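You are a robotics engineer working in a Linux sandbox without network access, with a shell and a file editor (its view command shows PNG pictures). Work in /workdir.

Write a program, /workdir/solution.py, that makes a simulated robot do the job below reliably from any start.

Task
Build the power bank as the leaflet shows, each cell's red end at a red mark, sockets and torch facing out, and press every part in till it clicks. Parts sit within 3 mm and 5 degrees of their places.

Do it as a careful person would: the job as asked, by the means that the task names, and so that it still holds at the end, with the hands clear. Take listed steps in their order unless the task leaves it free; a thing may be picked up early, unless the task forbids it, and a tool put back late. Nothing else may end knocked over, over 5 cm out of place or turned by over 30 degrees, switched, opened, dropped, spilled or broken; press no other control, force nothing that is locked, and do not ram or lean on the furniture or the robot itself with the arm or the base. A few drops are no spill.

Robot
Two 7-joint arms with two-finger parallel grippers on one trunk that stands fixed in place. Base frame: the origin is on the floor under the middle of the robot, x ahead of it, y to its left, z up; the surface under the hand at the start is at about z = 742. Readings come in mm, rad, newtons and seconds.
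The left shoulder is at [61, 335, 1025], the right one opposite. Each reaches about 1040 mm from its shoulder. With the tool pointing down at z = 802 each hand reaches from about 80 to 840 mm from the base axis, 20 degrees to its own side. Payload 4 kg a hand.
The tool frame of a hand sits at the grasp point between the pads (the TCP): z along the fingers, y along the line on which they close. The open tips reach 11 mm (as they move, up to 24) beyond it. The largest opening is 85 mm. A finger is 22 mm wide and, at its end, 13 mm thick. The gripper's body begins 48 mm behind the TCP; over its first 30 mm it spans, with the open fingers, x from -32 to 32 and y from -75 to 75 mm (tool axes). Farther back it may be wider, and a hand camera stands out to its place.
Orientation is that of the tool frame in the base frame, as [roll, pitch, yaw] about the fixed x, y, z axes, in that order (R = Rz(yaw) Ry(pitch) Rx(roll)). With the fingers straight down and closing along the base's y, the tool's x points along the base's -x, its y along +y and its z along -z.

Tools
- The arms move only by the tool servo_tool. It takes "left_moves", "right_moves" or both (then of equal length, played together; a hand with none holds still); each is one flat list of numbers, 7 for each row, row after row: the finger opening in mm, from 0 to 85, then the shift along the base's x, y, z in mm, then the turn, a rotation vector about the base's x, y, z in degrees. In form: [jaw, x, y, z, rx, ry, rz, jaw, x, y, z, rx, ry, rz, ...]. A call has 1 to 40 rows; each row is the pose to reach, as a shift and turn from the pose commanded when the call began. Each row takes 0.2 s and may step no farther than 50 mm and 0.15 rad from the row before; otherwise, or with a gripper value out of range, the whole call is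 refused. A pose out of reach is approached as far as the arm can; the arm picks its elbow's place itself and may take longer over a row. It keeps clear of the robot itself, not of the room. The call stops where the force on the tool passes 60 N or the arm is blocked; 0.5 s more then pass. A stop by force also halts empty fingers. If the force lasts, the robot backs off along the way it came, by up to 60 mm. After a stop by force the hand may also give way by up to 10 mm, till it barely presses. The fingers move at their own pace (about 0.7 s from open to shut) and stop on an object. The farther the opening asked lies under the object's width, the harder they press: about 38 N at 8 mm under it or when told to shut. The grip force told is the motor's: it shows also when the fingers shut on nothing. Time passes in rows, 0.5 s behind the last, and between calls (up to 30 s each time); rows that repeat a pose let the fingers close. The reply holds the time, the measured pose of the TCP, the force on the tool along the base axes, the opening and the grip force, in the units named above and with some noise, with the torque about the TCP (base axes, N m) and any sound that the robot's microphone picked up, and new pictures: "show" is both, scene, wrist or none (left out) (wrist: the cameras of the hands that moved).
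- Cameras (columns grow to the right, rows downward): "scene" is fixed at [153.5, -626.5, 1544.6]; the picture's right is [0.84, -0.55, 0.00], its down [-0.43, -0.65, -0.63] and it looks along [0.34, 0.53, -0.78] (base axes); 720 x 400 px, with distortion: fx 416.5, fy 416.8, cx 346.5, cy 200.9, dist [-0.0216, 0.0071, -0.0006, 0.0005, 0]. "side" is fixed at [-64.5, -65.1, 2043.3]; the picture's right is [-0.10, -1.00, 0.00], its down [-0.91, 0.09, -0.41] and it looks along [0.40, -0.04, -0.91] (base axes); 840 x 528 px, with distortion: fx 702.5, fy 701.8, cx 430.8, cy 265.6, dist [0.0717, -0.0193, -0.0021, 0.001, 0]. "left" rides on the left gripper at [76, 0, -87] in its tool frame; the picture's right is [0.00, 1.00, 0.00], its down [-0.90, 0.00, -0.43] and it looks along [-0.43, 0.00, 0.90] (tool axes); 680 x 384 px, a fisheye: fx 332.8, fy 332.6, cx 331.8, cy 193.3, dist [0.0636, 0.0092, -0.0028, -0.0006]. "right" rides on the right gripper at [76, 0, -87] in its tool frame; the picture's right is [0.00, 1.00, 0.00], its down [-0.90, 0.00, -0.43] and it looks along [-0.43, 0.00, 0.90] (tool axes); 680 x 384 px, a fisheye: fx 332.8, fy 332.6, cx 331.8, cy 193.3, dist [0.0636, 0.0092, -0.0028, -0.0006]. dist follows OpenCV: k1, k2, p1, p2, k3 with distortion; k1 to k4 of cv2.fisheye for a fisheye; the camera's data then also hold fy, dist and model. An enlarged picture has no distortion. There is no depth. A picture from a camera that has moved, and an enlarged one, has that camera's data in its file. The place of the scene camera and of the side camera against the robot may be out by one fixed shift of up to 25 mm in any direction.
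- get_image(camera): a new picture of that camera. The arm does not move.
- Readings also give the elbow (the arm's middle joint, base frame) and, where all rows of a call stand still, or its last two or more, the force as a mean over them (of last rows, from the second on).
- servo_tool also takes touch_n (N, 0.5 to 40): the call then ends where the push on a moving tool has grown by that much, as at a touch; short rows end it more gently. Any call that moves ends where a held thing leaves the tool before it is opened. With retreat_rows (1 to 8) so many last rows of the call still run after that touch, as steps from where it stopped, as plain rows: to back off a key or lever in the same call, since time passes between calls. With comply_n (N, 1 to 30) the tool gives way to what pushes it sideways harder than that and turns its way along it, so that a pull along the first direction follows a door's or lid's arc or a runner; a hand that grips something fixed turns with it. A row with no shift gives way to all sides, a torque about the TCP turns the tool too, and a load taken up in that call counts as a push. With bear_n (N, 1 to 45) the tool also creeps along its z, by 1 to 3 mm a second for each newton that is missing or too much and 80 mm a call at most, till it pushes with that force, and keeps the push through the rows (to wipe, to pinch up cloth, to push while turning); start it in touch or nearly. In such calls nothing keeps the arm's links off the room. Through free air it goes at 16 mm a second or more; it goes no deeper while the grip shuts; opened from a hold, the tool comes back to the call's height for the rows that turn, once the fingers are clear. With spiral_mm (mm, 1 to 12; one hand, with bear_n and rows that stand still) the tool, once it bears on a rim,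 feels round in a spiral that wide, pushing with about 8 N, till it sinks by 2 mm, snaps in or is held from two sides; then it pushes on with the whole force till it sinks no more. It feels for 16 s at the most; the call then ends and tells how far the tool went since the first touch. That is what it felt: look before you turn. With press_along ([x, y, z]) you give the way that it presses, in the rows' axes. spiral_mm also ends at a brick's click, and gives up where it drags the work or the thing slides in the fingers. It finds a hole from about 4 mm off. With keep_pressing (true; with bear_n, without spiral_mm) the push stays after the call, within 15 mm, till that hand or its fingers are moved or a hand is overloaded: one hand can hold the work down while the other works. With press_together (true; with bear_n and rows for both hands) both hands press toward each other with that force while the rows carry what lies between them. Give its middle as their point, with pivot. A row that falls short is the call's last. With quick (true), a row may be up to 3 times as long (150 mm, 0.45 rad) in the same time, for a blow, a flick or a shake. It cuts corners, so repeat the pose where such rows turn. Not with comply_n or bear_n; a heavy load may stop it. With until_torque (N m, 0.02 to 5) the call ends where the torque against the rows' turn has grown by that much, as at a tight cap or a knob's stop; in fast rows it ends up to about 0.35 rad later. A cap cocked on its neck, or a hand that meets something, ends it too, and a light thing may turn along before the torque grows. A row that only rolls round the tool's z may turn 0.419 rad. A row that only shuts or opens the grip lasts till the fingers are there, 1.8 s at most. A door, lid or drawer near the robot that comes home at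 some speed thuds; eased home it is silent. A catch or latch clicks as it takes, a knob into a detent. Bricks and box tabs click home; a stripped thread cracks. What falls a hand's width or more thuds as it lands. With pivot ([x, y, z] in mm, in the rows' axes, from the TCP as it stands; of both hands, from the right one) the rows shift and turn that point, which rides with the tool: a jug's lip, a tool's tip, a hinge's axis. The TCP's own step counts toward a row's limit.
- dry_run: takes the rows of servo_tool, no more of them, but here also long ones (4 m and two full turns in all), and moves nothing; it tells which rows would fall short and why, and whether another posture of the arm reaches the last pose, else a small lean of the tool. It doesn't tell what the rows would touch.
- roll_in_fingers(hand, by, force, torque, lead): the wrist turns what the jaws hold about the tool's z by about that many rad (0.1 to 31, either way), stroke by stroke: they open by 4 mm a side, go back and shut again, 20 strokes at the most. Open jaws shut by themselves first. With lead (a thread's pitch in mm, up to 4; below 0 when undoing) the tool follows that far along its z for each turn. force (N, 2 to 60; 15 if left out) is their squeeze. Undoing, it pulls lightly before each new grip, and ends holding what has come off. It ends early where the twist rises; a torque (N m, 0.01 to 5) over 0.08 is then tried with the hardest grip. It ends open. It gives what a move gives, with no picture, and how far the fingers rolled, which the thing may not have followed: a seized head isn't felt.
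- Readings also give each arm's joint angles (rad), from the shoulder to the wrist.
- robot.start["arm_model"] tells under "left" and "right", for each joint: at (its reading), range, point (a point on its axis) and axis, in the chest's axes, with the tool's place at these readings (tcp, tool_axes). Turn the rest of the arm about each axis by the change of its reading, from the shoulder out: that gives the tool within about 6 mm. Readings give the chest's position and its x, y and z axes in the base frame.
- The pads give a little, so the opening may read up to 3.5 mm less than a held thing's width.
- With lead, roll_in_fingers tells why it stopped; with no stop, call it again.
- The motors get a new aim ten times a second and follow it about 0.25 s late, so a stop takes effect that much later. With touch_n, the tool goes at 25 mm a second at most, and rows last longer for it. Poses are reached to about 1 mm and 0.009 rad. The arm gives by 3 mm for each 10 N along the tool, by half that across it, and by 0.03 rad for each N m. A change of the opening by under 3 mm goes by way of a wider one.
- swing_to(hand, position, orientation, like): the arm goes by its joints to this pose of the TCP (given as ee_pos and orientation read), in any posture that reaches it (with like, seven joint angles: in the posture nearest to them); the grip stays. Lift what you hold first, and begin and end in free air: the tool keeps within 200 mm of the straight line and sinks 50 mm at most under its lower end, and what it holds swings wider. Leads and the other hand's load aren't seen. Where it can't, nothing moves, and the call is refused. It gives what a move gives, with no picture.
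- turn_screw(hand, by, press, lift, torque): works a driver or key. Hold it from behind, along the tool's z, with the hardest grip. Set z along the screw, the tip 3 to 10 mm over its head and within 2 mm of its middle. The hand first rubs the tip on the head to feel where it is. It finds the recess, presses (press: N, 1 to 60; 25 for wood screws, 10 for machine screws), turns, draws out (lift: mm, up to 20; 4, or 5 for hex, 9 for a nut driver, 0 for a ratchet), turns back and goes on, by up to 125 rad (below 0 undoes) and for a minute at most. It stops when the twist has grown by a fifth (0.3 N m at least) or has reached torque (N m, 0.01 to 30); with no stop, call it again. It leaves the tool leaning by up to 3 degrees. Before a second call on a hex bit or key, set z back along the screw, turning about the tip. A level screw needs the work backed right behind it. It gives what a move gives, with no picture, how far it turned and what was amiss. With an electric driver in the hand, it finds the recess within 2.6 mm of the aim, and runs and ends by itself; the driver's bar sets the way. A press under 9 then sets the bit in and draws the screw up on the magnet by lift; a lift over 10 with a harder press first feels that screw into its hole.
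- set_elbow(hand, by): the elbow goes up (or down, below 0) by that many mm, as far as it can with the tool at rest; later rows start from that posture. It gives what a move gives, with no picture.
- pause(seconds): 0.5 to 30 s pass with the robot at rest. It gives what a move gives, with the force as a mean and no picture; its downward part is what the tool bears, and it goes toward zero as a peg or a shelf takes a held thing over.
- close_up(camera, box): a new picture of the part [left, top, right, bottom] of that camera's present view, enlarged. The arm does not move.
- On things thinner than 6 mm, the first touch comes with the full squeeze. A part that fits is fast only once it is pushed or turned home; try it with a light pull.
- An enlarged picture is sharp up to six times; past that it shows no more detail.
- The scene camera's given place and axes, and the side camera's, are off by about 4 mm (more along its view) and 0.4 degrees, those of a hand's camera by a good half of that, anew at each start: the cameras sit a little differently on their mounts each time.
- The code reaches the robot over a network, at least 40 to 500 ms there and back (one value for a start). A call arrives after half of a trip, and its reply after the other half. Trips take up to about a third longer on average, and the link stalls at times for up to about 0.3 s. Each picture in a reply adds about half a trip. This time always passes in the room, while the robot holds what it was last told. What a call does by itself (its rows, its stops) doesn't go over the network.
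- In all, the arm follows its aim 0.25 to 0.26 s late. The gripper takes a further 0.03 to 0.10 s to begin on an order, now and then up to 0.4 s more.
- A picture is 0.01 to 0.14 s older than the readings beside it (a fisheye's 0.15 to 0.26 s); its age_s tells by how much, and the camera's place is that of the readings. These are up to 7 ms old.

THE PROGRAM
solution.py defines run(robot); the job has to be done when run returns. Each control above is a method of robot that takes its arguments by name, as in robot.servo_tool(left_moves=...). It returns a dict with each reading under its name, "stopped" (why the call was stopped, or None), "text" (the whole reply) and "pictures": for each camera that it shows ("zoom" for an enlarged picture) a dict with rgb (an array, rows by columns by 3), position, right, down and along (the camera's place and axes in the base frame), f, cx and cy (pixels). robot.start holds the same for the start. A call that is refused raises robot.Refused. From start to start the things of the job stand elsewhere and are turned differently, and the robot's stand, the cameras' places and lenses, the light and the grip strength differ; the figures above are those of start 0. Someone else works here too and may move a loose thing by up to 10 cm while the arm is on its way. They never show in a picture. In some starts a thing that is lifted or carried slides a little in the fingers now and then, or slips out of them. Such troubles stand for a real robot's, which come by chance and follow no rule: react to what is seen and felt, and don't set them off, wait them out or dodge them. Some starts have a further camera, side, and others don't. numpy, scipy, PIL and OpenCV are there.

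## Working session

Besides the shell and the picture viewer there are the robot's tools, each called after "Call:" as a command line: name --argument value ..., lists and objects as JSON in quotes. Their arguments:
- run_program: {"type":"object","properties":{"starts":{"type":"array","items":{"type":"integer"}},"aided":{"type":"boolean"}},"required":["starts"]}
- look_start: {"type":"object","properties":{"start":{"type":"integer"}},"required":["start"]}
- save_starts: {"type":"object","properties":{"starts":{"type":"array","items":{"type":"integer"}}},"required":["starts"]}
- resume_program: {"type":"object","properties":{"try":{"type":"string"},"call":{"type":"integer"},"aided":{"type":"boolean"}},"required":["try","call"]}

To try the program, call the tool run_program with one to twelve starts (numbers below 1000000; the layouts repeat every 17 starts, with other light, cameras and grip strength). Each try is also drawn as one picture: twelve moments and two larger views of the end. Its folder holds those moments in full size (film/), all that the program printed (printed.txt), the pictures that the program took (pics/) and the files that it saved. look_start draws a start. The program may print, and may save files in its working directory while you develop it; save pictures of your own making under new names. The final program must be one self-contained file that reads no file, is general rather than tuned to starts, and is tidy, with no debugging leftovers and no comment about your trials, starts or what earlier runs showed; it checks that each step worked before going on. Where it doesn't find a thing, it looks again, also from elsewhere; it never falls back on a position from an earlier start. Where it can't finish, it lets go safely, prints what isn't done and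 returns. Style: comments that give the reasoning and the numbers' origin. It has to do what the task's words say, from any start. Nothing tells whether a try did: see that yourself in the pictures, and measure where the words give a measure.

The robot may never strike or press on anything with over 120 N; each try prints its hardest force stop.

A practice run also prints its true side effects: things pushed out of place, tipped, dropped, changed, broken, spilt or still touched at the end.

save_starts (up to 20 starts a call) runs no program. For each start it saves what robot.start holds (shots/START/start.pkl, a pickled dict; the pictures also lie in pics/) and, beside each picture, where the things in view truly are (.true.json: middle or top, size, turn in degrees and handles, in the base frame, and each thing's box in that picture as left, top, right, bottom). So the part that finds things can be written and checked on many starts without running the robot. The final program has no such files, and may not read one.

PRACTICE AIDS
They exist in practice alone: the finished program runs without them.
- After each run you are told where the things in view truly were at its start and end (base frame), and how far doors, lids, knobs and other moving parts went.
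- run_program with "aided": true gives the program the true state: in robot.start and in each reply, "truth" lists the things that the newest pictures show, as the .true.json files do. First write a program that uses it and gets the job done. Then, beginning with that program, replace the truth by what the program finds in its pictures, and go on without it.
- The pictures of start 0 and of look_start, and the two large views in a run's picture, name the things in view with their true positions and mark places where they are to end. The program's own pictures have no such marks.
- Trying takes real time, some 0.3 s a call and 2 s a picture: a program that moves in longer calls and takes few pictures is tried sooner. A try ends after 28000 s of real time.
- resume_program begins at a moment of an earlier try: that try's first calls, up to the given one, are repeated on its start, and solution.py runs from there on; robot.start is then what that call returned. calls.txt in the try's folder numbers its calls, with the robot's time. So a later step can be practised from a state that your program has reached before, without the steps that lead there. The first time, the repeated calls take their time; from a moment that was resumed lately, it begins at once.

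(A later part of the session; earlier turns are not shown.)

View /workdir/runs/016_start105/film.png

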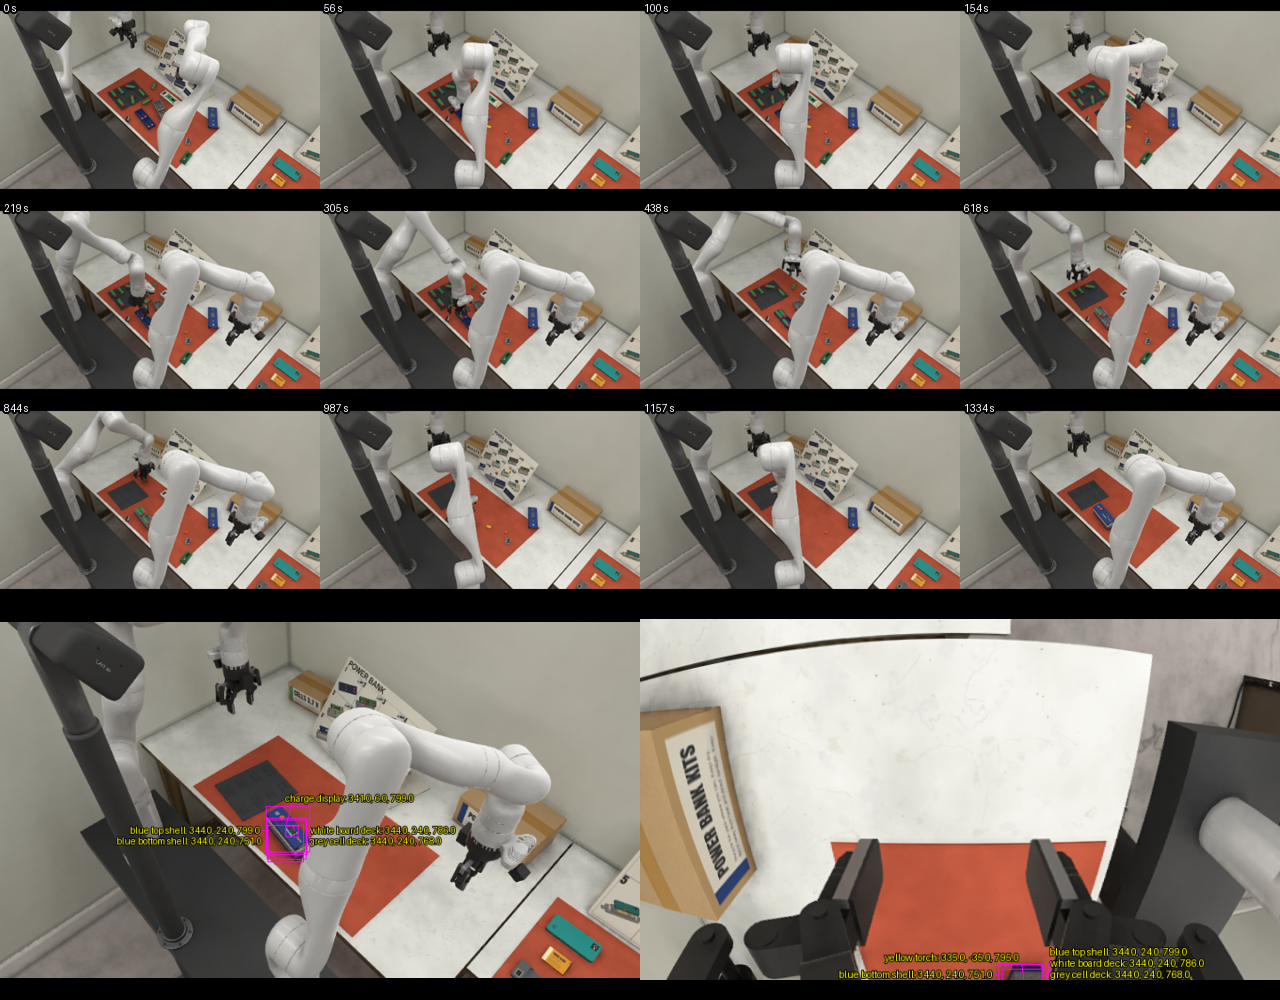

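```bash
cd /workdir; wc -l src/*.py dev/hooks.py; cat src/00*.py src/10_geo.py src/20_shapes.py
```

```text
   51 src/10_geo.py
  147 src/20_shapes.py
  166 src/30_picture.py
   83 src/40_search.py
  228 src/50_arm.py
  162 src/60_table.py
  418 src/70_job.py
   63 dev/hooks.py
 1318 total
import collections
import functools
import itertools

import cv2
import numpy as np
from scipy.spatial.transform import Rotation

# ---------------------------------------------------------------- poses
# Poses are 4 x 4 matrices; lengths are in mm and angles in degrees.


def pose(shift=(0, 0, 0), turn=(0, 0, 0)):
    """A shift with a turn that is given as a rotation vector."""
    T = np.eye(4)
    T[:3, :3] = Rotation.from_rotvec(np.array(turn, float), degrees=True).as_matrix()
    T[:3, 3] = shift
    return T


def flat(x, y, z, yaw=0):
    return pose((x, y, z), (0, 0, yaw))


def raised(T, height):
    return pose((0, 0, height)) @ T


def apply(T, points):
    return np.asarray(points, float) @ T[:3, :3].T + T[:3, 3]


def turn_of(T):
    return Rotation.from_matrix(T[:3, :3]).as_rotvec(degrees=True)


def yaw_of(T):
    return np.degrees(np.arctan2(T[1, 0], T[0, 0]))


def wrap(angle):
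    return (angle + 180) % 360 - 180


def unit(v):
    return v / (np.linalg.norm(v, axis=-1, keepdims=True) + 1e-12)


inverse = np.linalg.inv
norm = np.linalg.norm
DOWN = pose(turn=(0, 180, 0))  # the tool with its fingers straight down


# ---------------------------------------------------------------- shapes
# A shape is a list of solids. Its frame has the origin in the middle of its
# underside and x toward the torch end of the finished power bank. The sizes
# were measured on close-ups of the parts.


def box(colour, x, y, z, rod=None):
    """One solid; a lone number n means -n..n. With rod = 0 or 2, it is the
    cylinder along that axis which fills the box."""
    low, high = np.array([(-v, v) if np.isscalar(v) else v for v in (x, y, z)], float).T
    return [(colour, low, high, rod)]


def decal(colour, x, y, z, layer=1):
    """A print on a level face; a higher layer lies on a lower one."""
    return box(colour, x, y, (z, z + 0.02 * layer))


def mirrored(solids, axis):
    flip = np.where(np.arange(3) == axis, -1, 1)
    return solids + [(c, np.minimum(lo * flip, hi * flip), np.maximum(lo * flip, hi * flip), rod)
                     for c, lo, hi, rod in solids]


def cell_tray(colour, floor):
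    """Four bays, each with a white cross on a red mark at its +x end."""
    half = box(colour, 74, (22, 25.5), (0, floor + 9.7))
    for x in (-12.6, 58.5):
        half += decal('mark', (x - 9.1, x + 9.1), (3, 19.2), floor)
        half += decal('white', (x - 4.5, x + 4.6), (9.7, 12.5), floor, 2)
        half += decal('white', (x - 1.3, x + 1.45), (6.15, 16.05), floor, 2)
        half += decal('any', (x - 51.5, x - 42), (9.5, 12.5), floor)
    walls = (box(colour, (70.5, 74), 25.5, (0, floor + 9.5))
             + box(colour, (68, 70.6), 22, (floor, floor + 15))
             + box('any', (67.4, 68), 17, (floor + 2, floor + 13.5)))
    return (box(colour, 74, 25.5, (0, floor)) + mirrored(half, 1) + mirrored(walls, 0)
            + box(colour, 2.2, 21, (floor, floor + 15)) + box('any', 2.7, 17, (floor + 2, floor + 13.5))
            + box(colour, 68, 1.3, (floor, floor + 5)))


SHAPES = {
    'bottom shell': cell_tray('blue', 2),
    'grey deck': cell_tray('grey', 12),
    'cell': (box('green', (-32.5, 20.5), 9.1, (0, 18.2), rod=0)
             + box('red', (20.5, 32.5), 9.1, (0, 18.2), rod=0)),
    'white deck': (box('white', 73.5, 25.4, (0, 14))
                   + decal('green', 36.7, 16.8, 14)
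                   + decal('dark', (-23.5, -8), 7.8, 14, 2) + decal('dark', (5.9, 29.6), 6.8, 14, 2)
                   + decal('dark', (-67.1, -50.3), 14.3, 14) + decal('yellow', (52.2, 67.1), 11.3, 14)
                   + mirrored(mirrored(box('white', (64, 71), (19.5, 22.8), (14, 18)), 0), 1)),
    'board': (box('green', 38, 18, (0, 1.9))
              + box('dark', (-23.8, -8.2), 7.7, (1.9, 11)) + box('dark', (6.1, 29.9), 6.9, (1.9, 5))
              + box('dark', (-35.2, -29.1), (4, 13.1), (1.9, 2.8))
              + box('dark', (-35.2, -28.1), (-12, -4.9), (1.9, 2.8))),
    'socket block': (box('black', 8.9, 14.9, (0, 11))
                     + mirrored(decal('metal', (-8.9, 1.1), (1, 13.8), 11), 1)
                     + box('any', (-9.1, -8.9), 14, (1.5, 10.9))),
    'torch': (box('yellow', 7.95, 11.9, (0, 12)) + decal('plain', (5.1, 7.2), 11.1, 12)
              + box('any', (7.95, 8.8), 10.5, (1, 11))),
    'display': (box('metal', 15.9, 10.4, (0, 10)) + decal('dark', 15, (-5.6, 9.5), 10)
                + decal('cyan', 15, (-9.5, -5.6), 10) + decal('any', 9.3, (-4.4, 8.2), 10, 2)),
    'top shell': (mirrored(box('blue', 73.9, (23, 25.5), (0, 16)) + box('blue', 73.9, (11.5, 25.5), (14, 16)), 1)
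                  + box('blue', (-73.9, 1), 25.5, (14, 16)) + box('blue', (35, 73.9), 25.5, (14, 16))
                  + box('metal', (-33.2, -26.8), 3.2, (16, 20), rod=2)),
    'button': box('orange', 7.25, 7.25, (0, 8), rod=2),
}


def bounds(solids):
    return np.min([s[1] for s in solids], 0), np.max([s[2] for s in solids], 0)


def corners(solids):
    return np.array(list(itertools.product(*zip(*bounds(solids)))))


def cast(bodies, eye, points):
    """Follows the rays from the eye through the points. A body is (solids,
    pose). Gives how far each ray gets and the colour that it meets."""
    rays = unit(points - eye)
    depth = np.full(len(rays), np.inf)
    colours = np.full(len(rays), 'none', dtype='U8')
    for solids, T in bodies:
        start, way = apply(inverse(T), eye), rays @ T[:3, :3] + 1e-9
        for colour, low, high, rod in solids:
            a, b = (low - start) / way, (high - start) / way
            near, far = np.minimum(a, b).max(1), np.maximum(a, b).min(1)
            if rod is not None:
                across = [i for i in range(3) if i != rod]
                o, d = (start - (low + high) / 2)[across], way[:, across]
                dd, od = (d * d).sum(1), d @ o
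                gap = od ** 2 - dd * (o @ o - (high[1] - low[1]) ** 2 / 4)
                root = np.sqrt(np.maximum(gap, 0))
                near = np.maximum(near, (-od - root) / dd)
                far = np.where(gap > 0, np.minimum(far, (-od + root) / dd), -1)
            hit = (near <= far) & (near > 0) & (near < depth)
            depth[hit], colours[hit] = near[hit], colour
    return depth, colours


def outline(solids, eye, pitch):
    """Points on every edge and silhouette line of the solids, seen from the
    eye (in their own frame), with the direction of the line at each."""
    points, ways = [], []

    def line(a, b):
        count = int(norm(b - a) / pitch + 0.5)
        t = (np.arange(count)[:, None] + 0.5) / max(count, 1)
        points.append(a + (b - a) * t)
        ways.append(np.tile(unit(b - a), (count, 1)))

    for _, low, high, rod in solids:
        if rod is None:
            ends = np.array(list(itertools.product(*zip(low, high))))
            for i, bit in itertools.product(range(8), (1, 2, 4)):
                if not i & bit and (i & 1 or high[2] - low[2] > 0.1):  # a decal has one outline
                    line(ends[i], ends[i | bit])
            continue
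        middle, radius, axis = (low + high) / 2, (high[1] - low[1]) / 2, np.eye(3)[rod]
        half = axis * (high - low) / 2
        to_eye = (eye - middle) * (1 - axis)
        u, v = unit(to_eye), np.cross(axis, unit(to_eye))
        t = np.arange(0, 2 * np.pi, pitch / radius)[:, None]
        graze = np.arccos(min(radius / norm(to_eye), 1))
        for side in (-1, 1):
            points.append(middle + side * half + radius * (u * np.cos(t) + v * np.sin(t)))
            ways.append(v * np.cos(t) - u * np.sin(t))
            rim = middle + radius * (u * np.cos(graze) + side * v * np.sin(graze))
            line(rim - half, rim + half)
    return np.vstack(points), np.vstack(ways)


def fingertip(opening):
    """How far the tips reach beyond the TCP; measured by touching the table."""
    return np.interp(opening, (18, 30, 40, 51, 65, 75, 85), (24.1, 23.7, 22.4, 20.8, 17.6, 14.6, 10.9))


def gripper(opening):
    """Pads, finger links and body in the tool frame, a little oversize."""
    y, z = opening / 2, fingertip(opening)
    return mirrored(box('hand', 11.5, (y, y + 8), (z - 38, z))
                    + box('hand', 14.5, (y + 1, y + 19), (z - 45, z - 14))
                    + box('hand', 20, (y, y + 27), (-60, z - 34))
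                    + box('hand', 20, (0.6 * y, y + 38), (-70, -38))
                    + box('hand', 24, (0, 45), (-150, -52)), 1)cat: 'src/00*.py': No such file or directory
```

```bash
cd /workdir; cat src/30_picture.py src/40_search.py
```

```text
# ---------------------------------------------------------------- pictures
# Typical colours, under an exposure that gives the mat its listed colour. The
# later tones of a colour are those of side faces, which mirror the red mat.
PALETTE = {'mat': [(172, 76, 56)],
           'red': [(205, 55, 50), (205, 35, 25)],
           'orange': [(236, 113, 47), (255, 155, 68), (135, 52, 18)],
           'yellow': [(225, 180, 25), (165, 112, 25)],
           'green': [(80, 144, 88), (40, 110, 60)],
           'blue': [(56, 76, 132), (44, 31, 45)],
           'cyan': [(72, 162, 205)],
           'plain': [(120, 120, 118), (62, 44, 38)]}


def tint(rgb):
    """Two numbers for hue and saturation that do not depend on brightness."""
    r, g, b = np.moveaxis(np.asarray(rgb, np.float32), -1, 0)
    return np.stack([r - g, g - b], -1) / (r + g + b + 20)[..., None]


class Picture:
    """A picture with its camera's place and the bodies that may hide things in it."""

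    def __init__(self, data, place, hidden_by, gain):
        self.data, self.place, self.hidden_by = data, place, hidden_by
        self.rgb = cv2.GaussianBlur(data['rgb'].astype(np.float32), (0, 0), 0.8)
        some = self.rgb[::4, ::4]
        mat = some[norm(tint(some) - tint(PALETTE['mat'][0]), axis=-1) < 0.08]
        self.gain = sum(PALETTE['mat'][0]) / np.median(mat.sum(1)) if len(mat) > 1000 else gain

    def maps(self):
        """A 0..1 map for each colour."""
        tints = tint(self.rgb)
        maps = {name: sum((1 + ((tints - tint(tone)) ** 2).sum(-1) / 0.06 ** 2) ** -4 for tone in tones)
                for name, tones in PALETTE.items()}
        total = sum(maps.values()) + 1e-12
        maps = {name: near / total for name, near in maps.items()}
        # Colourless surfaces differ by brightness alone. Shadows blur the
        # limits, so the ranges overlap.
        level, plain = self.rgb.mean(-1) * float(self.gain) + 1, maps['plain']
        above = {limit: 1 / (1 + (limit / level) ** 8) for limit in (35, 80, 115, 125, 165)}
        return dict(maps, white=plain * above[115], metal=plain * above[80], black=plain * (1 - above[80]),
                    dark=plain * (1 - above[125]), grey=plain * above[35] * (1 - above[165]),
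                    mark=maps['red'] + maps['mat'], none=0.4 * maps['mat'])

    @property
    def eye(self):
        return self.place[:3, 3]

    def project(self, points):
        x, y, z = np.moveaxis(apply(inverse(self.place), points), -1, 0)
        d = self.data
        if d.get('model') == 'fisheye':
            off = np.hypot(x, y) + 1e-9
            angle = np.arctan2(off, z)
            scale = angle * np.polyval([*d['dist'][::-1], 1], angle ** 2) / off
        else:
            scale = 1 / np.maximum(z, 1e-6)
        return np.stack([d['cx'] + d['f'] * x * scale, d['cy'] + d.get('fy', d['f']) * y * scale], -1)

    def clear(self):
        """A map that is 0 where the hand or its load hides the view."""
        mask = np.ones(self.rgb.shape[:2], np.float32)
        steps = np.array(list(itertools.product((0, 0.5, 1), repeat=3)))
        for solids, T in self.hidden_by:
            for _, low, high, _ in solids:
                points = apply(T, low + steps * (high - low))
                ahead = apply(inverse(self.place), points)[:, 2] > 10
                if ahead.sum() > 2:
                    hull = cv2.convexHull(np.clip(self.project(points[ahead]), -1e4, 1e4).astype(np.int32))
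                    cv2.fillConvexPoly(mask, hull, 0)
        return mask

    def inside(self, pixels):
        return ((pixels > 1) & (pixels < np.array(self.rgb.shape[1::-1]) - 2)).all(-1)

    def read(self, layer, pixels):
        """Values of a colour map, or of an image, at a 2-D array of pixels."""
        image = self.maps[layer] if isinstance(layer, str) else layer
        return cv2.remap(image, pixels.astype(np.float32), None, cv2.INTER_LINEAR,
                         borderMode=cv2.BORDER_REPLICATE)

    def visible(self, solids, T, around=()):
        """Points on those colour edges of a shape that this camera can see,
        the direction across each edge and the colours on its two sides."""
        points, ways = outline(solids, apply(inverse(T), self.eye), 2.5 if bounds(solids)[1][0] > 40 else 1.2)
        points = apply(T, points)
        across = unit(np.cross(ways @ T[:3, :3].T, points - self.eye))
        scene = [(solids, T), *around, *(body for body in self.hidden_by if body[0] is not solids)]
        keep = self.inside(self.project(points))
        keep[keep] = cast(scene, self.eye, points[keep])[0] > norm(points[keep] - self.eye, axis=1) - 0.1
        points, across = points[keep], across[keep]
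        before, left, right, after = (cast(scene, self.eye, points + s * across)[1]
                                      for s in (-0.4, -0.03, 0.03, 0.4))
        keep = (before != after) & (before == left) & (after == right)
        keep &= ~np.isin(before, ('hand', 'any')) & ~np.isin(after, ('hand', 'any'))
        return points[keep], across[keep], before[keep], after[keep]

    def edges(self, solids, T, reach, around=()):
        """Looks for a shape's colour edges up to reach mm from where they
        should be. Gives the edge points, the direction across each edge, how
        far that way the picture has it, and how clear it is (0: not found)."""
        points, across, before, after = self.visible(solids, T, around)
        if not len(points):
            return points, across, np.zeros(0), np.zeros(0)

        # The colour maps tell which step along the profile is the edge ...
        step = max(0.8 * np.median(norm(points - self.eye, axis=1)) / self.data['f'], 0.15)
        window, count = max(int(0.7 / step), 2), int(reach / step) + 1
        offsets = np.arange(-count - window - 2, count + window + 3) * step
        pixels = self.project(points[:, None] + offsets[:, None] * across[:, None])
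        profile = np.zeros(pixels.shape[:2])
        for colour in set(before) | set(after):
            sign = (after == colour).astype(float) - (before == colour)
            profile += sign[:, None] * self.read(str(colour), pixels)
        profile /= np.where((before == 'none') | (after == 'none'), 1.1, 1.5)[:, None]
        mid = np.arange(window + 2, len(offsets) - window - 2)
        jump = sum(profile[:, mid + k] - profile[:, mid - k] for k in range(1, window + 1)) / window
        best = np.argmax(jump * (1 - 0.3 * (offsets[mid] / reach) ** 2), 1)
        rows = np.arange(len(points))
        clear = np.clip((jump[rows, best] - 0.25) / 0.35, 0, 1) * self.inside(pixels).all(1)

        # ... and the picture's own gradient where exactly it lies.
        near = mid[best][:, None] + np.arange(-window - 1, window + 2)
        colours = self.read(self.rgb, pixels)[rows[:, None], near]
        contrast = unit(colours[:, -2] - colours[:, 1])
        slope = np.maximum(((colours[:, 2:] - colours[:, :-2]) * contrast[:, None]).sum(-1), 0) ** 3 + 1e-9
        found = (slope * offsets[near[:, 1:-1]]).sum(1) / slope.sum(1)
        return points, across, found, clear


def lever(points, across, T):
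    """How far each edge moves for 1 mm and 1 degree along and about T's axes."""
    R = T[:3, :3]
    return np.hstack([across @ R, np.radians(np.cross(points - T[:3, 3], across) @ R)])


def solve(levers, found, clear, off_prior, spread, reach):
    """The step that best explains the edges and stays near the prior. Stray
    edges lose weight; a true one is trusted to about half a millimetre, as
    neighbours share their errors."""
    step = np.zeros(levers.shape[1])
    for width in np.geomspace(reach, max(reach / 6, 0.2), 8):
        weight = clear / (1 + ((found - levers @ step) / width) ** 2) ** 2 / 0.5 ** 2
        normal = levers.T @ (levers * weight[:, None]) + np.diag(1 / spread ** 2)
        step = np.linalg.solve(normal, levers.T @ (weight * found) - off_prior / spread ** 2)
    return step


def fit(solids, guess, pictures, spread, reaches=(5, 2.5, 1.2), around=()):
    """Moves a shape till its edges match the pictures. spread: how far it may
    be from the guess along and about its own axes; around: bodies that may
    hide it. Gives its pose and the share of its edges that match."""
    T, spread = guess, np.array(spread, float)
    for reach in reaches:
        seen = [picture.edges(solids, T, reach, around) for picture in pictures]
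        points, across, found, clear = map(np.concatenate, zip(*seen))
        if len(points) < 12:
            return T, 0.0
        levers, off = lever(points, across, T), inverse(guess) @ T
        step = solve(levers, found, clear, np.r_[off[:3, 3], turn_of(off)], spread, reach)
        T = T @ pose(step[:3], step[3:])
    return T, float(np.mean((clear > 0.3) & (abs(found - levers @ step) < 0.6)))


# ---------------------------------------------------------------- search
GRID = 2.0  # mm; about two pixels of a hand camera at survey height


def top_view(solids, pitch, rim=0):
    """A grid of points on a shape as seen from above, and their colours."""
    low, high = bounds(solids)
    x, y = np.meshgrid(*(np.arange(low[i] - rim + 0.1, high[i] + rim, pitch) for i in (0, 1)))
    far = 1e5
    depth, colours = cast([(solids, np.eye(4))], np.array([0, 0, far]), np.c_[x.flat, y.flat, np.zeros(x.size)])
    z = np.where(np.isfinite(depth), far - depth, high[2] / 2)
    return np.dstack([x, y, z.reshape(x.shape)]), colours.reshape(x.shape)


def template(solids):
    """(colour, weight, sample points) for each colour that a shape shows from
    above, and points just outside each of its four sides."""
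    high = bounds(solids)[1]
    pitch = 1 if high[0] > 30 else 0.5
    points, colours = top_view(solids, pitch, rim=8)
    groups = []
    for colour in np.unique(colours):
        inward = pitch * cv2.distanceTransform((colours == colour).astype(np.uint8), cv2.DIST_L2, 3)
        chosen = points[(inward > 4) & (inward < 7) if colour == 'none' else inward > 1.4]
        chosen = np.random.default_rng(0).permutation(chosen)
        if colour == 'none':
            sides = [chosen[sign * chosen[:, i] > high[i]][:12] for i in (0, 1) for sign in (-1, 1)]
        elif colour != 'any' and len(chosen) * pitch ** 2 > 30:  # smaller patches blur away
            groups.append((str(colour), len(chosen) ** 0.5, chosen[:40]))
    # The main colour comes first: the largest one that the bare table does not share.
    groups.sort(key=lambda group: (group[0] in ('white', 'metal'), -group[1]))
    total = sum(weight for _, weight, _ in groups)
    return [(colour, weight / total, points) for colour, weight, points in groups], sides


def seen_from_above(picture, colour, x, y, z):
    """A colour map laid on a level grid, and where on it the view is free."""
    pixels = picture.project(np.dstack([x, y, np.full_like(x, z)]))
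    shown = picture.read(picture.clear, pixels) * picture.inside(pixels)
    return picture.read(colour, pixels) * shown, shown


def candidates(solids, picture, level, area):
    """Where in the area (x0, y0, x1, y1) the picture looks like that shape
    lying on a surface at that level. Gives (score 0..1, pose), the best first."""
    groups, sides = template(solids)
    size = bounds(solids)[1][:2]
    rim = int((norm(size) + 12) / GRID)
    x, y = np.meshgrid(*(np.arange(area[i] - rim * GRID, area[i + 2] + rim * GRID, GRID) for i in (0, 1)))
    layers = []
    for colour, _, points in groups:
        layer, shown = seen_from_above(picture, colour, x, y, level + points[:, 2].mean())
        layers.append(layer + 0.2 * (1 - shown))

    # Whatever its turn, a shape needs its colours within its reach: a cheap first sieve.
    keep = np.zeros(x.shape, bool)
    keep[rim:-rim, rim:-rim] = True
    for (_, _, points), layer in zip(groups[:2], layers):
        span = 2 * int(np.percentile(norm(points[:, :2], axis=1), 25) / GRID) + 1
        keep &= cv2.dilate(cv2.blur(layer, (2, 2)), np.ones((span, span))) > 0.3
    spots = np.flatnonzero(keep)

    def mean(layer, points, yaw):
        steps = np.rint(apply(flat(0, 0, 0, yaw), points)[:, :2] / GRID).astype(int)
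        return layer.ravel()[spots[:, None] + steps @ (1, x.shape[1])].mean(1)

    best, best_yaw = np.zeros(len(spots)), np.zeros(len(spots))
    for yaw in range(0, 360, 4 if size[0] > 50 else 10):
        # A part ends where its shape does: its main colour goes on at no side.
        score = 1 - 0.6 * np.max([mean(layers[0], side, yaw) for side in sides], 0)
        for (_, weight, points), layer in zip(groups, layers):
            score *= (0.02 + mean(layer, points, yaw)) ** weight
        best_yaw[score > best] = yaw
        best = np.maximum(best, score)

    found, places = [], np.c_[x.ravel()[spots], y.ravel()[spots], 0 * best]
    while len(found) < 12 and len(best) and best.max() > 0.5:
        i = best.argmax()
        found.append((float(best[i]), flat(*places[i, :2], level, best_yaw[i])))
        best[(abs(apply(inverse(found[-1][1]), places)[:, :2]) < 1.5 * size).all(1)] = 0
    return found
```

```bash
cd /workdir; cat src/50_arm.py src/60_table.py
```

```text
# ---------------------------------------------------------------- arms
UPPER_ARM, FOREARM, HAND = 421, 314, 310  # link lengths, as in robot.start['arm_model']
PARKING = {'left': 360, 'right': -450}  # y; a wall stands left of the table


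class Trouble(Exception):
    """A step went wrong; it is taken up again from a fresh look."""


def backed(T, distance):
    """The tool pose drawn back along the fingers."""
    return T @ pose((0, 0, -distance))


class Arm:
    """One arm with its gripper and its hand camera."""

    def __init__(self, robot, side):
        self.robot, self.side, self.reply = robot, side, robot.start
        self.sign = 1 if side == 'right' else -1
        self.shoulder = np.add(robot.start['arm_model'][side]['point'][1], robot.start['chest position'])
        self.aim = self.tool  # the commanded pose, from which rows count
        self.jaw, self.width = 85, 0  # the opening asked for; that of the load
        self.load = None  # what the fingers hold: (kind, its pose in the tool frame)
        self.clicks = 0  # snaps heard, less the pops of parts that came loose again
        self.lens, self.gain = robot.start['pictures'][side], 1.0
        axes = Rotation.from_matrix(np.transpose([self.lens[key] for key in ('right', 'down', 'along')]))
        self.mount = inverse(self.tool) @ pose(self.lens['position'], axes.as_rotvec(degrees=True))

    def read(self, name):
        return np.array(self.reply[f'{self.side}_{name}'])

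    @property
    def tool(self):
        return pose(self.read('ee_pos'), Rotation.from_euler('xyz', self.read('orientation')).as_rotvec(degrees=True))

    @property
    def joints(self):
        return np.degrees(self.read('joint angles'))

    def call(self, control, **arguments):
        self.reply = getattr(self.robot, control)(**arguments)
        heard = str(self.reply.get('heard'))
        self.clicks += heard.count('snap') - heard.count('pop')

    # The wrist's roll counts from the line from shoulder to wrist. Its joint
    # is in the middle at 180 degrees and ends near 5 and 355.

    def wrist(self, T):
        return apply(T, (0, 0, -HAND)) - self.shoulder

    def bearing(self, T):
        return np.degrees(np.arctan2(*self.wrist(T)[1::-1]))

    def unfold(self, T):
        """A tool pose as x, y, z, lean about x and y, and roll."""
        axis = np.cross((0, 0, -1), T[:3, 2])
        lean = unit(axis) * np.degrees(np.arcsin(norm(axis)))
        return np.r_[T[:3, 3], lean[:2], (yaw_of(pose(turn=-lean) @ T @ DOWN) - self.bearing(T)) % 360]

    def fold(self, numbers):
        T = pose(numbers[:3], (*numbers[3:5], 0)) @ DOWN
        return T @ pose(turn=(0, 0, -self.bearing(T) - numbers[5]))

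    def cramped(self, T):
        """By about how many mm the wrist is too near the shoulder: the elbow's
        range ends at 243 mm, and an upright upper arm is a singular posture."""
        wrist = self.wrist(T)
        span = norm(wrist)
        opposite = np.clip((UPPER_ARM ** 2 + span ** 2 - FOREARM ** 2) / (2 * UPPER_ARM * span), -1, 1)
        slope = np.degrees(np.arcsin(wrist[2] / span) + np.arccos(opposite))
        return max(0, 256 - span, 4 * (slope - 80))

    def strain(self, T):
        """0 for a pose that the arm takes with ease; it grows toward the limits."""
        stretched = max(0, norm(self.wrist(T)) - (UPPER_ARM + FOREARM - 20))
        rolled = max(0, abs(self.unfold(T)[5] - 180) - 145)
        other = PARKING['left' if self.side == 'right' else 'right']
        across = max(0, self.sign * (T[1, 3] - other) + 190)
        return self.cramped(T) + stretched + rolled ** 2 / 40 + across

    def eased(self, T, centre):
        """The pose leaned about a point, just enough for the wrist to be comfortable."""
        outward = np.cross((0, 0, 1), unit(self.wrist(T) * (1, 1, 0)))
        poses = [pose(centre, outward * lean) @ pose(-np.asarray(centre)) @ T for lean in range(-18, 19, 3)]
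        return min(poses, key=lambda P: self.strain(P) + 0.1 * norm(turn_of(P @ inverse(T))))

    def play(self, poses, **options):
        """Runs through the poses, one to a row. False if the robot stopped on the way."""
        for first in range(0, len(poses), 40):
            chunk = poses[first:first + 40]
            rows = [[self.jaw, *(T - self.aim)[:3, 3], *turn_of(T @ inverse(self.aim))] for T in chunk]
            self.call('servo_tool', **{f'{self.side}_moves': np.ravel(rows).tolist()}, **options)
            self.aim = self.tool if self.reply['stopped'] else chunk[-1]
            if self.load and self.read('opening') < self.width - 4:
                self.load = None
                raise Trouble('the part slipped out of the fingers')
            if self.reply['stopped']:
                return False
        return True

    def go(self, *goals, intrusion=lambda T: 0):
        """Moves through free air from goal to goal and comes to rest. Between
        them it gives way to its own shoulder and to what stands at the back."""
        here = self.unfold(self.aim)
        joint = self.sign * self.joints[6] + 180
        here[5] = joint + wrap(here[5] - joint)
        poses = []
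        for goal in goals:
            there = self.unfold(goal)
            if abs(wrap(there[5] - here[5])) < 12:  # not a full turn for a small correction
                there[5] = here[5] + wrap(there[5] - here[5])
            allowed = [max(f(self.fold(here)), f(goal)) for f in (self.cramped, intrusion)]

            def between(t):
                numbers = here + (there - here) * (1 - np.cos(np.pi * t)) / 2
                numbers[0] -= max(0, intrusion(self.fold(numbers)) - allowed[1])
                for _ in range(3):
                    T = self.fold(numbers)
                    numbers[:3] += unit(self.wrist(T) * (1, 1, 0)) * max(0, self.cramped(T) - allowed[0])
                return self.fold(numbers)

            # At most 40 mm and 8 degrees a row; the robot allows 50 and 8.6.
            count = 2
            while True:
                line = [between(i / count) for i in range(count + 1)]
                over = max(max(norm((b - a)[:3, 3]) / 40, norm(turn_of(b @ inverse(a))) / 8)
                           for a, b in zip(line, line[1:]))
                if over <= 1:
                    break
                count = int(count * over) + 1
            poses, here = poses + line[1:], there
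        if not self.play(poses + poses[-1:] * 2):
            raise Trouble(f'the {self.side} arm was stopped on its way')
        if norm((self.tool - self.aim)[:3, 3]) > 10 or norm(turn_of(self.tool @ inverse(self.aim))) > 3:
            raise Trouble(f'the {self.side} arm did not reach its goal')

    def feel(self, goal, force, pace):
        """Creeps to the goal by pace mm a row. True if the push grew by that force first."""
        shift, turn = (goal - self.aim)[:3, 3], turn_of(goal @ inverse(self.aim))
        count = int(max(norm(shift) / pace, norm(turn))) + 1
        start = pose(turn=turn_of(self.aim))
        return not self.play([pose(self.aim[:3, 3] + shift * t, turn * t) @ start
                              for t in np.arange(1, count + 1) / count], touch_n=force)

    def settle(self, goal, within):
        """Every move ends about half a millimetre off, each time anew. So the
        move is repeated till the hand happens to be near enough."""
        for _ in range(12):
            miss = (self.tool - goal)[:3, 3]
            if norm(miss * (1, 1, 0.5)) < within:
                return
            self.aim = pose(0.3 * (self.tool - self.aim)[:3, 3]) @ self.aim
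            self.play([raised(goal, 0.6), goal, goal])

    def grip(self, jaw):
        self.jaw = jaw
        self.play([self.aim] * 2)

    def tidy(self):
        """Brings the elbow back to the top, where the roll has its full range."""
        for _ in range(3):
            sideways = np.cross((0, 0, 1), unit(self.wrist(self.aim) * (1, 1, 0)))
            if abs((self.read('elbow') - self.shoulder) @ sideways) > 70:
                self.call('set_elbow', hand=self.side, by=100)

    def park(self):
        """Waits high at its own side of the table."""
        goal = flat(460, PARKING[self.side], 980, 90 * self.sign) @ DOWN
        if norm((self.aim - goal)[:3, 3]) > 20:
            self.go(raised(self.aim, max(0, 880 - self.aim[2, 3])), goal)

    def wake(self):
        """Takes the elbow-up posture from which all later moves are planned."""
        if min(self.joints[[1, 5]]) < 0:
            goal = flat(520, -335 * self.sign, 1000, 90 * self.sign) @ DOWN
            like = np.radians([0, 25, 0, 85, 0, 70, -90])
            self.call('swing_to', hand=self.side, position=goal[:3, 3].tolist(), like=like.tolist(),
                      orientation=Rotation.from_matrix(goal[:3, :3]).as_euler('xyz').tolist())
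            self.aim = self.tool
        self.park()
        self.tidy()

    def camera(self, data, tool):
        """A picture taken at that tool pose. Its place comes from the tool's
        reading and the mount, which is steadier than the place that it tells."""
        bodies = [(gripper(self.read('opening')), tool)]
        if self.load:
            bodies.append((SHAPES[self.load[0]], tool @ self.load[1]))
        picture = Picture(data, tool @ self.mount, bodies, self.gain)
        self.gain = picture.gain
        return picture

    def look(self, points=None, margin=8):
        """The whole view, or a close-up of the points with a margin in mm."""
        for _ in range(3):
            tool = self.tool
            if points is None:
                data = self.robot.get_image(camera=self.side)['pictures'][self.side]
            else:
                wide = Picture(self.lens, tool @ self.mount, [], 1)
                pixels, size = wide.project(points), np.array(self.lens['rgb'].shape[1::-1])
                low, high = np.clip(pixels.min(0), 0, size), np.clip(pixels.max(0), 0, size)
                half = np.maximum((high - low) / 2 + margin * self.lens['f'] / norm(points.mean(0) - wide.eye), 50)
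                box = np.r_[np.maximum((low + high) / 2 - half, 0), np.minimum((low + high) / 2 + half, size)]
                data = self.robot.close_up(camera=self.side, box=box.astype(int).tolist())['pictures']['zoom']
            self.call('pause', seconds=0.5)
            if norm((self.tool - tool)[:3, 3]) < 0.25:  # else the arm was still creeping
                break
        return self.camera(data, tool)

    def calibrate(self, solids, T, views):
        """Fits the camera's mount to (tool pose, picture) views of one shape
        that lies level. Gives the shape's pose and the worst view's match."""
        first = self.mount
        spread = np.array([10, 10, 10, 1, 1, 1, 30, 30, 0.02, 0.05, 0.05, 10])
        for reach in (7, 3, 1.5, 1.2):
            rows = []
            for tool, picture in views:
                picture.place = tool @ self.mount
                points, across, found, clear = picture.edges(solids, T, reach)
                rows.append((np.hstack([-lever(points, across, picture.place), lever(points, across, T)]), found, clear))
            off = inverse(first) @ self.mount
            step = solve(*map(np.concatenate, zip(*rows)), np.r_[off[:3, 3], turn_of(off), np.zeros(6)], spread, reach)
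            self.mount, T = self.mount @ pose(step[:3], step[3:6]), T @ pose(step[6:9], step[9:])
        return T, min(np.mean((clear > 0.3) & (abs(found - levers @ step) < 0.6)) for levers, found, clear in rows)


# ---------------------------------------------------------------- the table
# The leaflet's steps: each part with its seat in the bottom shell's frame.
BAYS = [(x, y) for x in (-35.5, 35.5) for y in (-11, 11)]
STEPS = ([('cell', (x, y, 2.7)) for x, y in BAYS] + [('grey deck', (0, 0, 12))]
         + [('cell', (x, y, 24.8)) for x, y in BAYS]
         + [('white deck', (0, 0, 34)), ('board', (0, 0, 48)), ('socket block', (-59, 0, 48)),
            ('torch', (60, 0, 48)), ('display', (18, 0, 53)), ('top shell', (0, 0, 48)),
            ('button', (-30, 0, 64))])
CROSS_WALL = 17  # height of the wall across the bottom shell's middle
MATCH = 0.66  # share of edges that must match; true parts give about 0.9


class Thing:
    """A loose part."""

    def __init__(self, kind, T):
        self.kind, self.pose = kind, T
        self.failed = []  # the grasps that did not work on it

    @property
    def surface(self):
        return apply(self.pose, surface_of(self.kind))

    def covers(self, point, margin=0):
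        return (abs(apply(inverse(self.pose), point)[:2]) < bounds(SHAPES[self.kind])[1][:2] + margin).all()


@functools.cache
def surface_of(kind):
    points, colours = top_view(SHAPES[kind], 1.5)
    return points[colours != 'none']


def upright(kind, T, up=(0, 0, 1), ahead=(1, 0, 0)):
    """Of the poses in which a round part looks the same, the one with its z
    nearest to up (a cell) or its x nearest to ahead (the button)."""
    if kind == 'cell':
        y, z = np.dot(up, T[:3, 1:3])
        axis = (0, 0, bounds(SHAPES[kind])[1][2] / 2)
        return T @ pose(axis, (np.degrees(np.arctan2(-y, z)), 0, 0)) @ inverse(pose(axis))
    if kind == 'button':
        x, y = np.dot(ahead, T[:3, :2])
        return T @ flat(0, 0, 0, np.degrees(np.arctan2(y, x)))
    return T


def freedom(kind, height):
    """How far a lying part may be from a guess. A cell may lie on the tray's ribs."""
    return (6, 6, max(height, 4), 0.01, 5, 10) if kind == 'cell' else (6, 6, height, 0.7, 0.7, 10)


class Table:
    """What is known of the table: its height, the mat, the loose parts and the
    power bank as far as it is built."""

    def __init__(self):
        self.level = 742.0  # the mat's top: as the task states it, till it is felt
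        self.x, self.y = np.meshgrid(np.arange(150, 800, 4.0), np.arange(-600, 600, 4.0))
        self.mat = np.zeros(self.x.shape, bool)
        self.back = self.left = 800.0  # x of the mat's far edge, y of its left one
        self.loose = []
        self.built = []  # (kind, seat) of the parts that are in
        self.stack, self.base = SHAPES['bottom shell'], None  # its shape and its pose

    def of_kind(self, kind):
        return [thing for thing in self.loose if thing.kind == kind]

    def missing(self, kind):
        return sum(k == kind for k, _ in STEPS[len(self.built):]) - len(self.of_kind(kind))

    @property
    def height(self):
        return bounds(self.stack)[1][2]

    def with_part(self, kind, seat):
        """The stack's shape with that part in. A deck hides all but the outer walls."""
        part = [(colour, low + seat, high + seat, rod) for colour, low, high, rod in SHAPES[kind]]
        covers = bounds(part)[1][1] > 25
        return part + [(colour, low, high, rod) for colour, low, high, rod in self.stack
                       if not covers or max(high[1], -low[1]) > 25 or high[2] > seat[2] + 12]

    def obstacles(self, but):
        """Points on the tops of all things but one."""
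        points, colours = top_view(self.stack, 3)
        return np.vstack([apply(self.base, points[colours != 'none'])]
                         + [thing.surface for thing in self.loose if thing is not but])

    def intrusion(self, T):
        """By how many mm the hand may reach into the leaflet, which stands
        just behind the mat and leans back by 30 degrees."""
        hand = apply(T, [(x, side * y, z) for side in (-1, 1) for x, y, z in
                         ((102, 25, -80), (32, 75, -48), (-32, 75, -48), (12, 40, 20), (-12, 40, 20))])
        return max(0, (hand[:, 0] - self.back - 0.55 * (hand[:, 2] - self.level)).max())

    def note_mat(self, picture):
        mat = (seen_from_above(picture, 'mat', self.x, self.y, self.level)[0] > 0.5).astype(np.uint8)
        self.mat |= cv2.morphologyEx(mat, cv2.MORPH_OPEN, np.ones((9, 9))) > 0  # not the leaflet's red prints
        if self.mat.any():
            self.back, self.left = self.x[self.mat].max(), self.y[self.mat].max()

    def free_spot(self, radius, near):
        """A point on the mat with that much room around it."""
        taken = np.zeros(self.mat.shape, bool)
        cells = np.rint((self.obstacles(None)[:, :2] - (self.x[0, 0], self.y[0, 0])) / 4).astype(int)
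        taken[tuple(np.clip(cells[:, ::-1], 0, np.array(taken.shape) - 1).T)] = True
        room = 4 * cv2.distanceTransform((self.mat & ~taken).astype(np.uint8), cv2.DIST_L2, 5)
        cost = np.hypot(self.x - near[0], self.y - near[1]) + 50 * np.maximum(0, radius - room)
        return self.x.flat[cost.argmin()], self.y.flat[cost.argmin()], self.level

    def identify(self, arm, solids, guess, spread):
        """Tests a guess on a close-up, both ways round. Gives the pose, or None."""
        picture = arm.look(apply(guess, corners(solids)), margin=14)
        T, match = max((fit(solids, guess @ flat(0, 0, 0, turn), [picture], spread, (7, 4, 2, 1.2))
                        for turn in (0, 180)), key=lambda result: result[1])
        return T if match > MATCH else None

    def area(self, picture):
        """The part of the table that a picture shows well."""
        x, y, z = picture.eye
        half = z - self.level
        return max(x - half, 170), max(y - half, -560), min(x + half, self.back + 70), min(y + half, 560)

    def in_view(self, picture, solids, T):
        points, colours = top_view(solids, 4)
        pixels = picture.project(apply(T, points[colours != 'none']))
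        return (picture.read(picture.clear, pixels[None]) * picture.inside(pixels)).mean() > 0.7

    def spot_stack(self, arm, height=1):
        """Looks for the power bank in what the hand camera sees now."""
        picture = arm.look()
        self.note_mat(picture)
        for _, guess in candidates(self.stack, picture, self.level, self.area(picture))[:2]:
            if self.in_view(picture, self.stack, guess):
                T = self.identify(arm, self.stack, guess, (6, 6, height, 0.1, 0.1, 10))
                if T is not None:
                    self.base = flat(*T[:2, 3], self.level, yaw_of(T))
                    return True
        return False

    def explained(self, kind, point):
        """Whether what looks like a part at that point is a known thing, or some of it."""
        local = apply(inverse(self.base), point)
        return (abs(local[:2]) < (74, 26)).all() or any(thing.covers(point) for thing in self.loose)

    def scan(self, arm, kinds):
        """Adds the missing parts of those kinds that the hand camera sees now."""
        picture = arm.look()
        self.note_mat(picture)
        for kind in kinds:
            solids, misses = SHAPES[kind], 0
            for _, guess in candidates(solids, picture, self.level, self.area(picture)) if self.missing(kind) else ():
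                if not self.missing(kind) or misses == 2:
                    break
                if self.explained(kind, guess[:3, 3]) or not self.in_view(picture, solids, guess):
                    continue
                T = self.identify(arm, solids, guess, freedom(kind, 1.5))
                if T is None:
                    misses += 1
                elif not self.explained(kind, T[:3, 3]):
                    self.loose.append(Thing(kind, upright(kind, T)))
```

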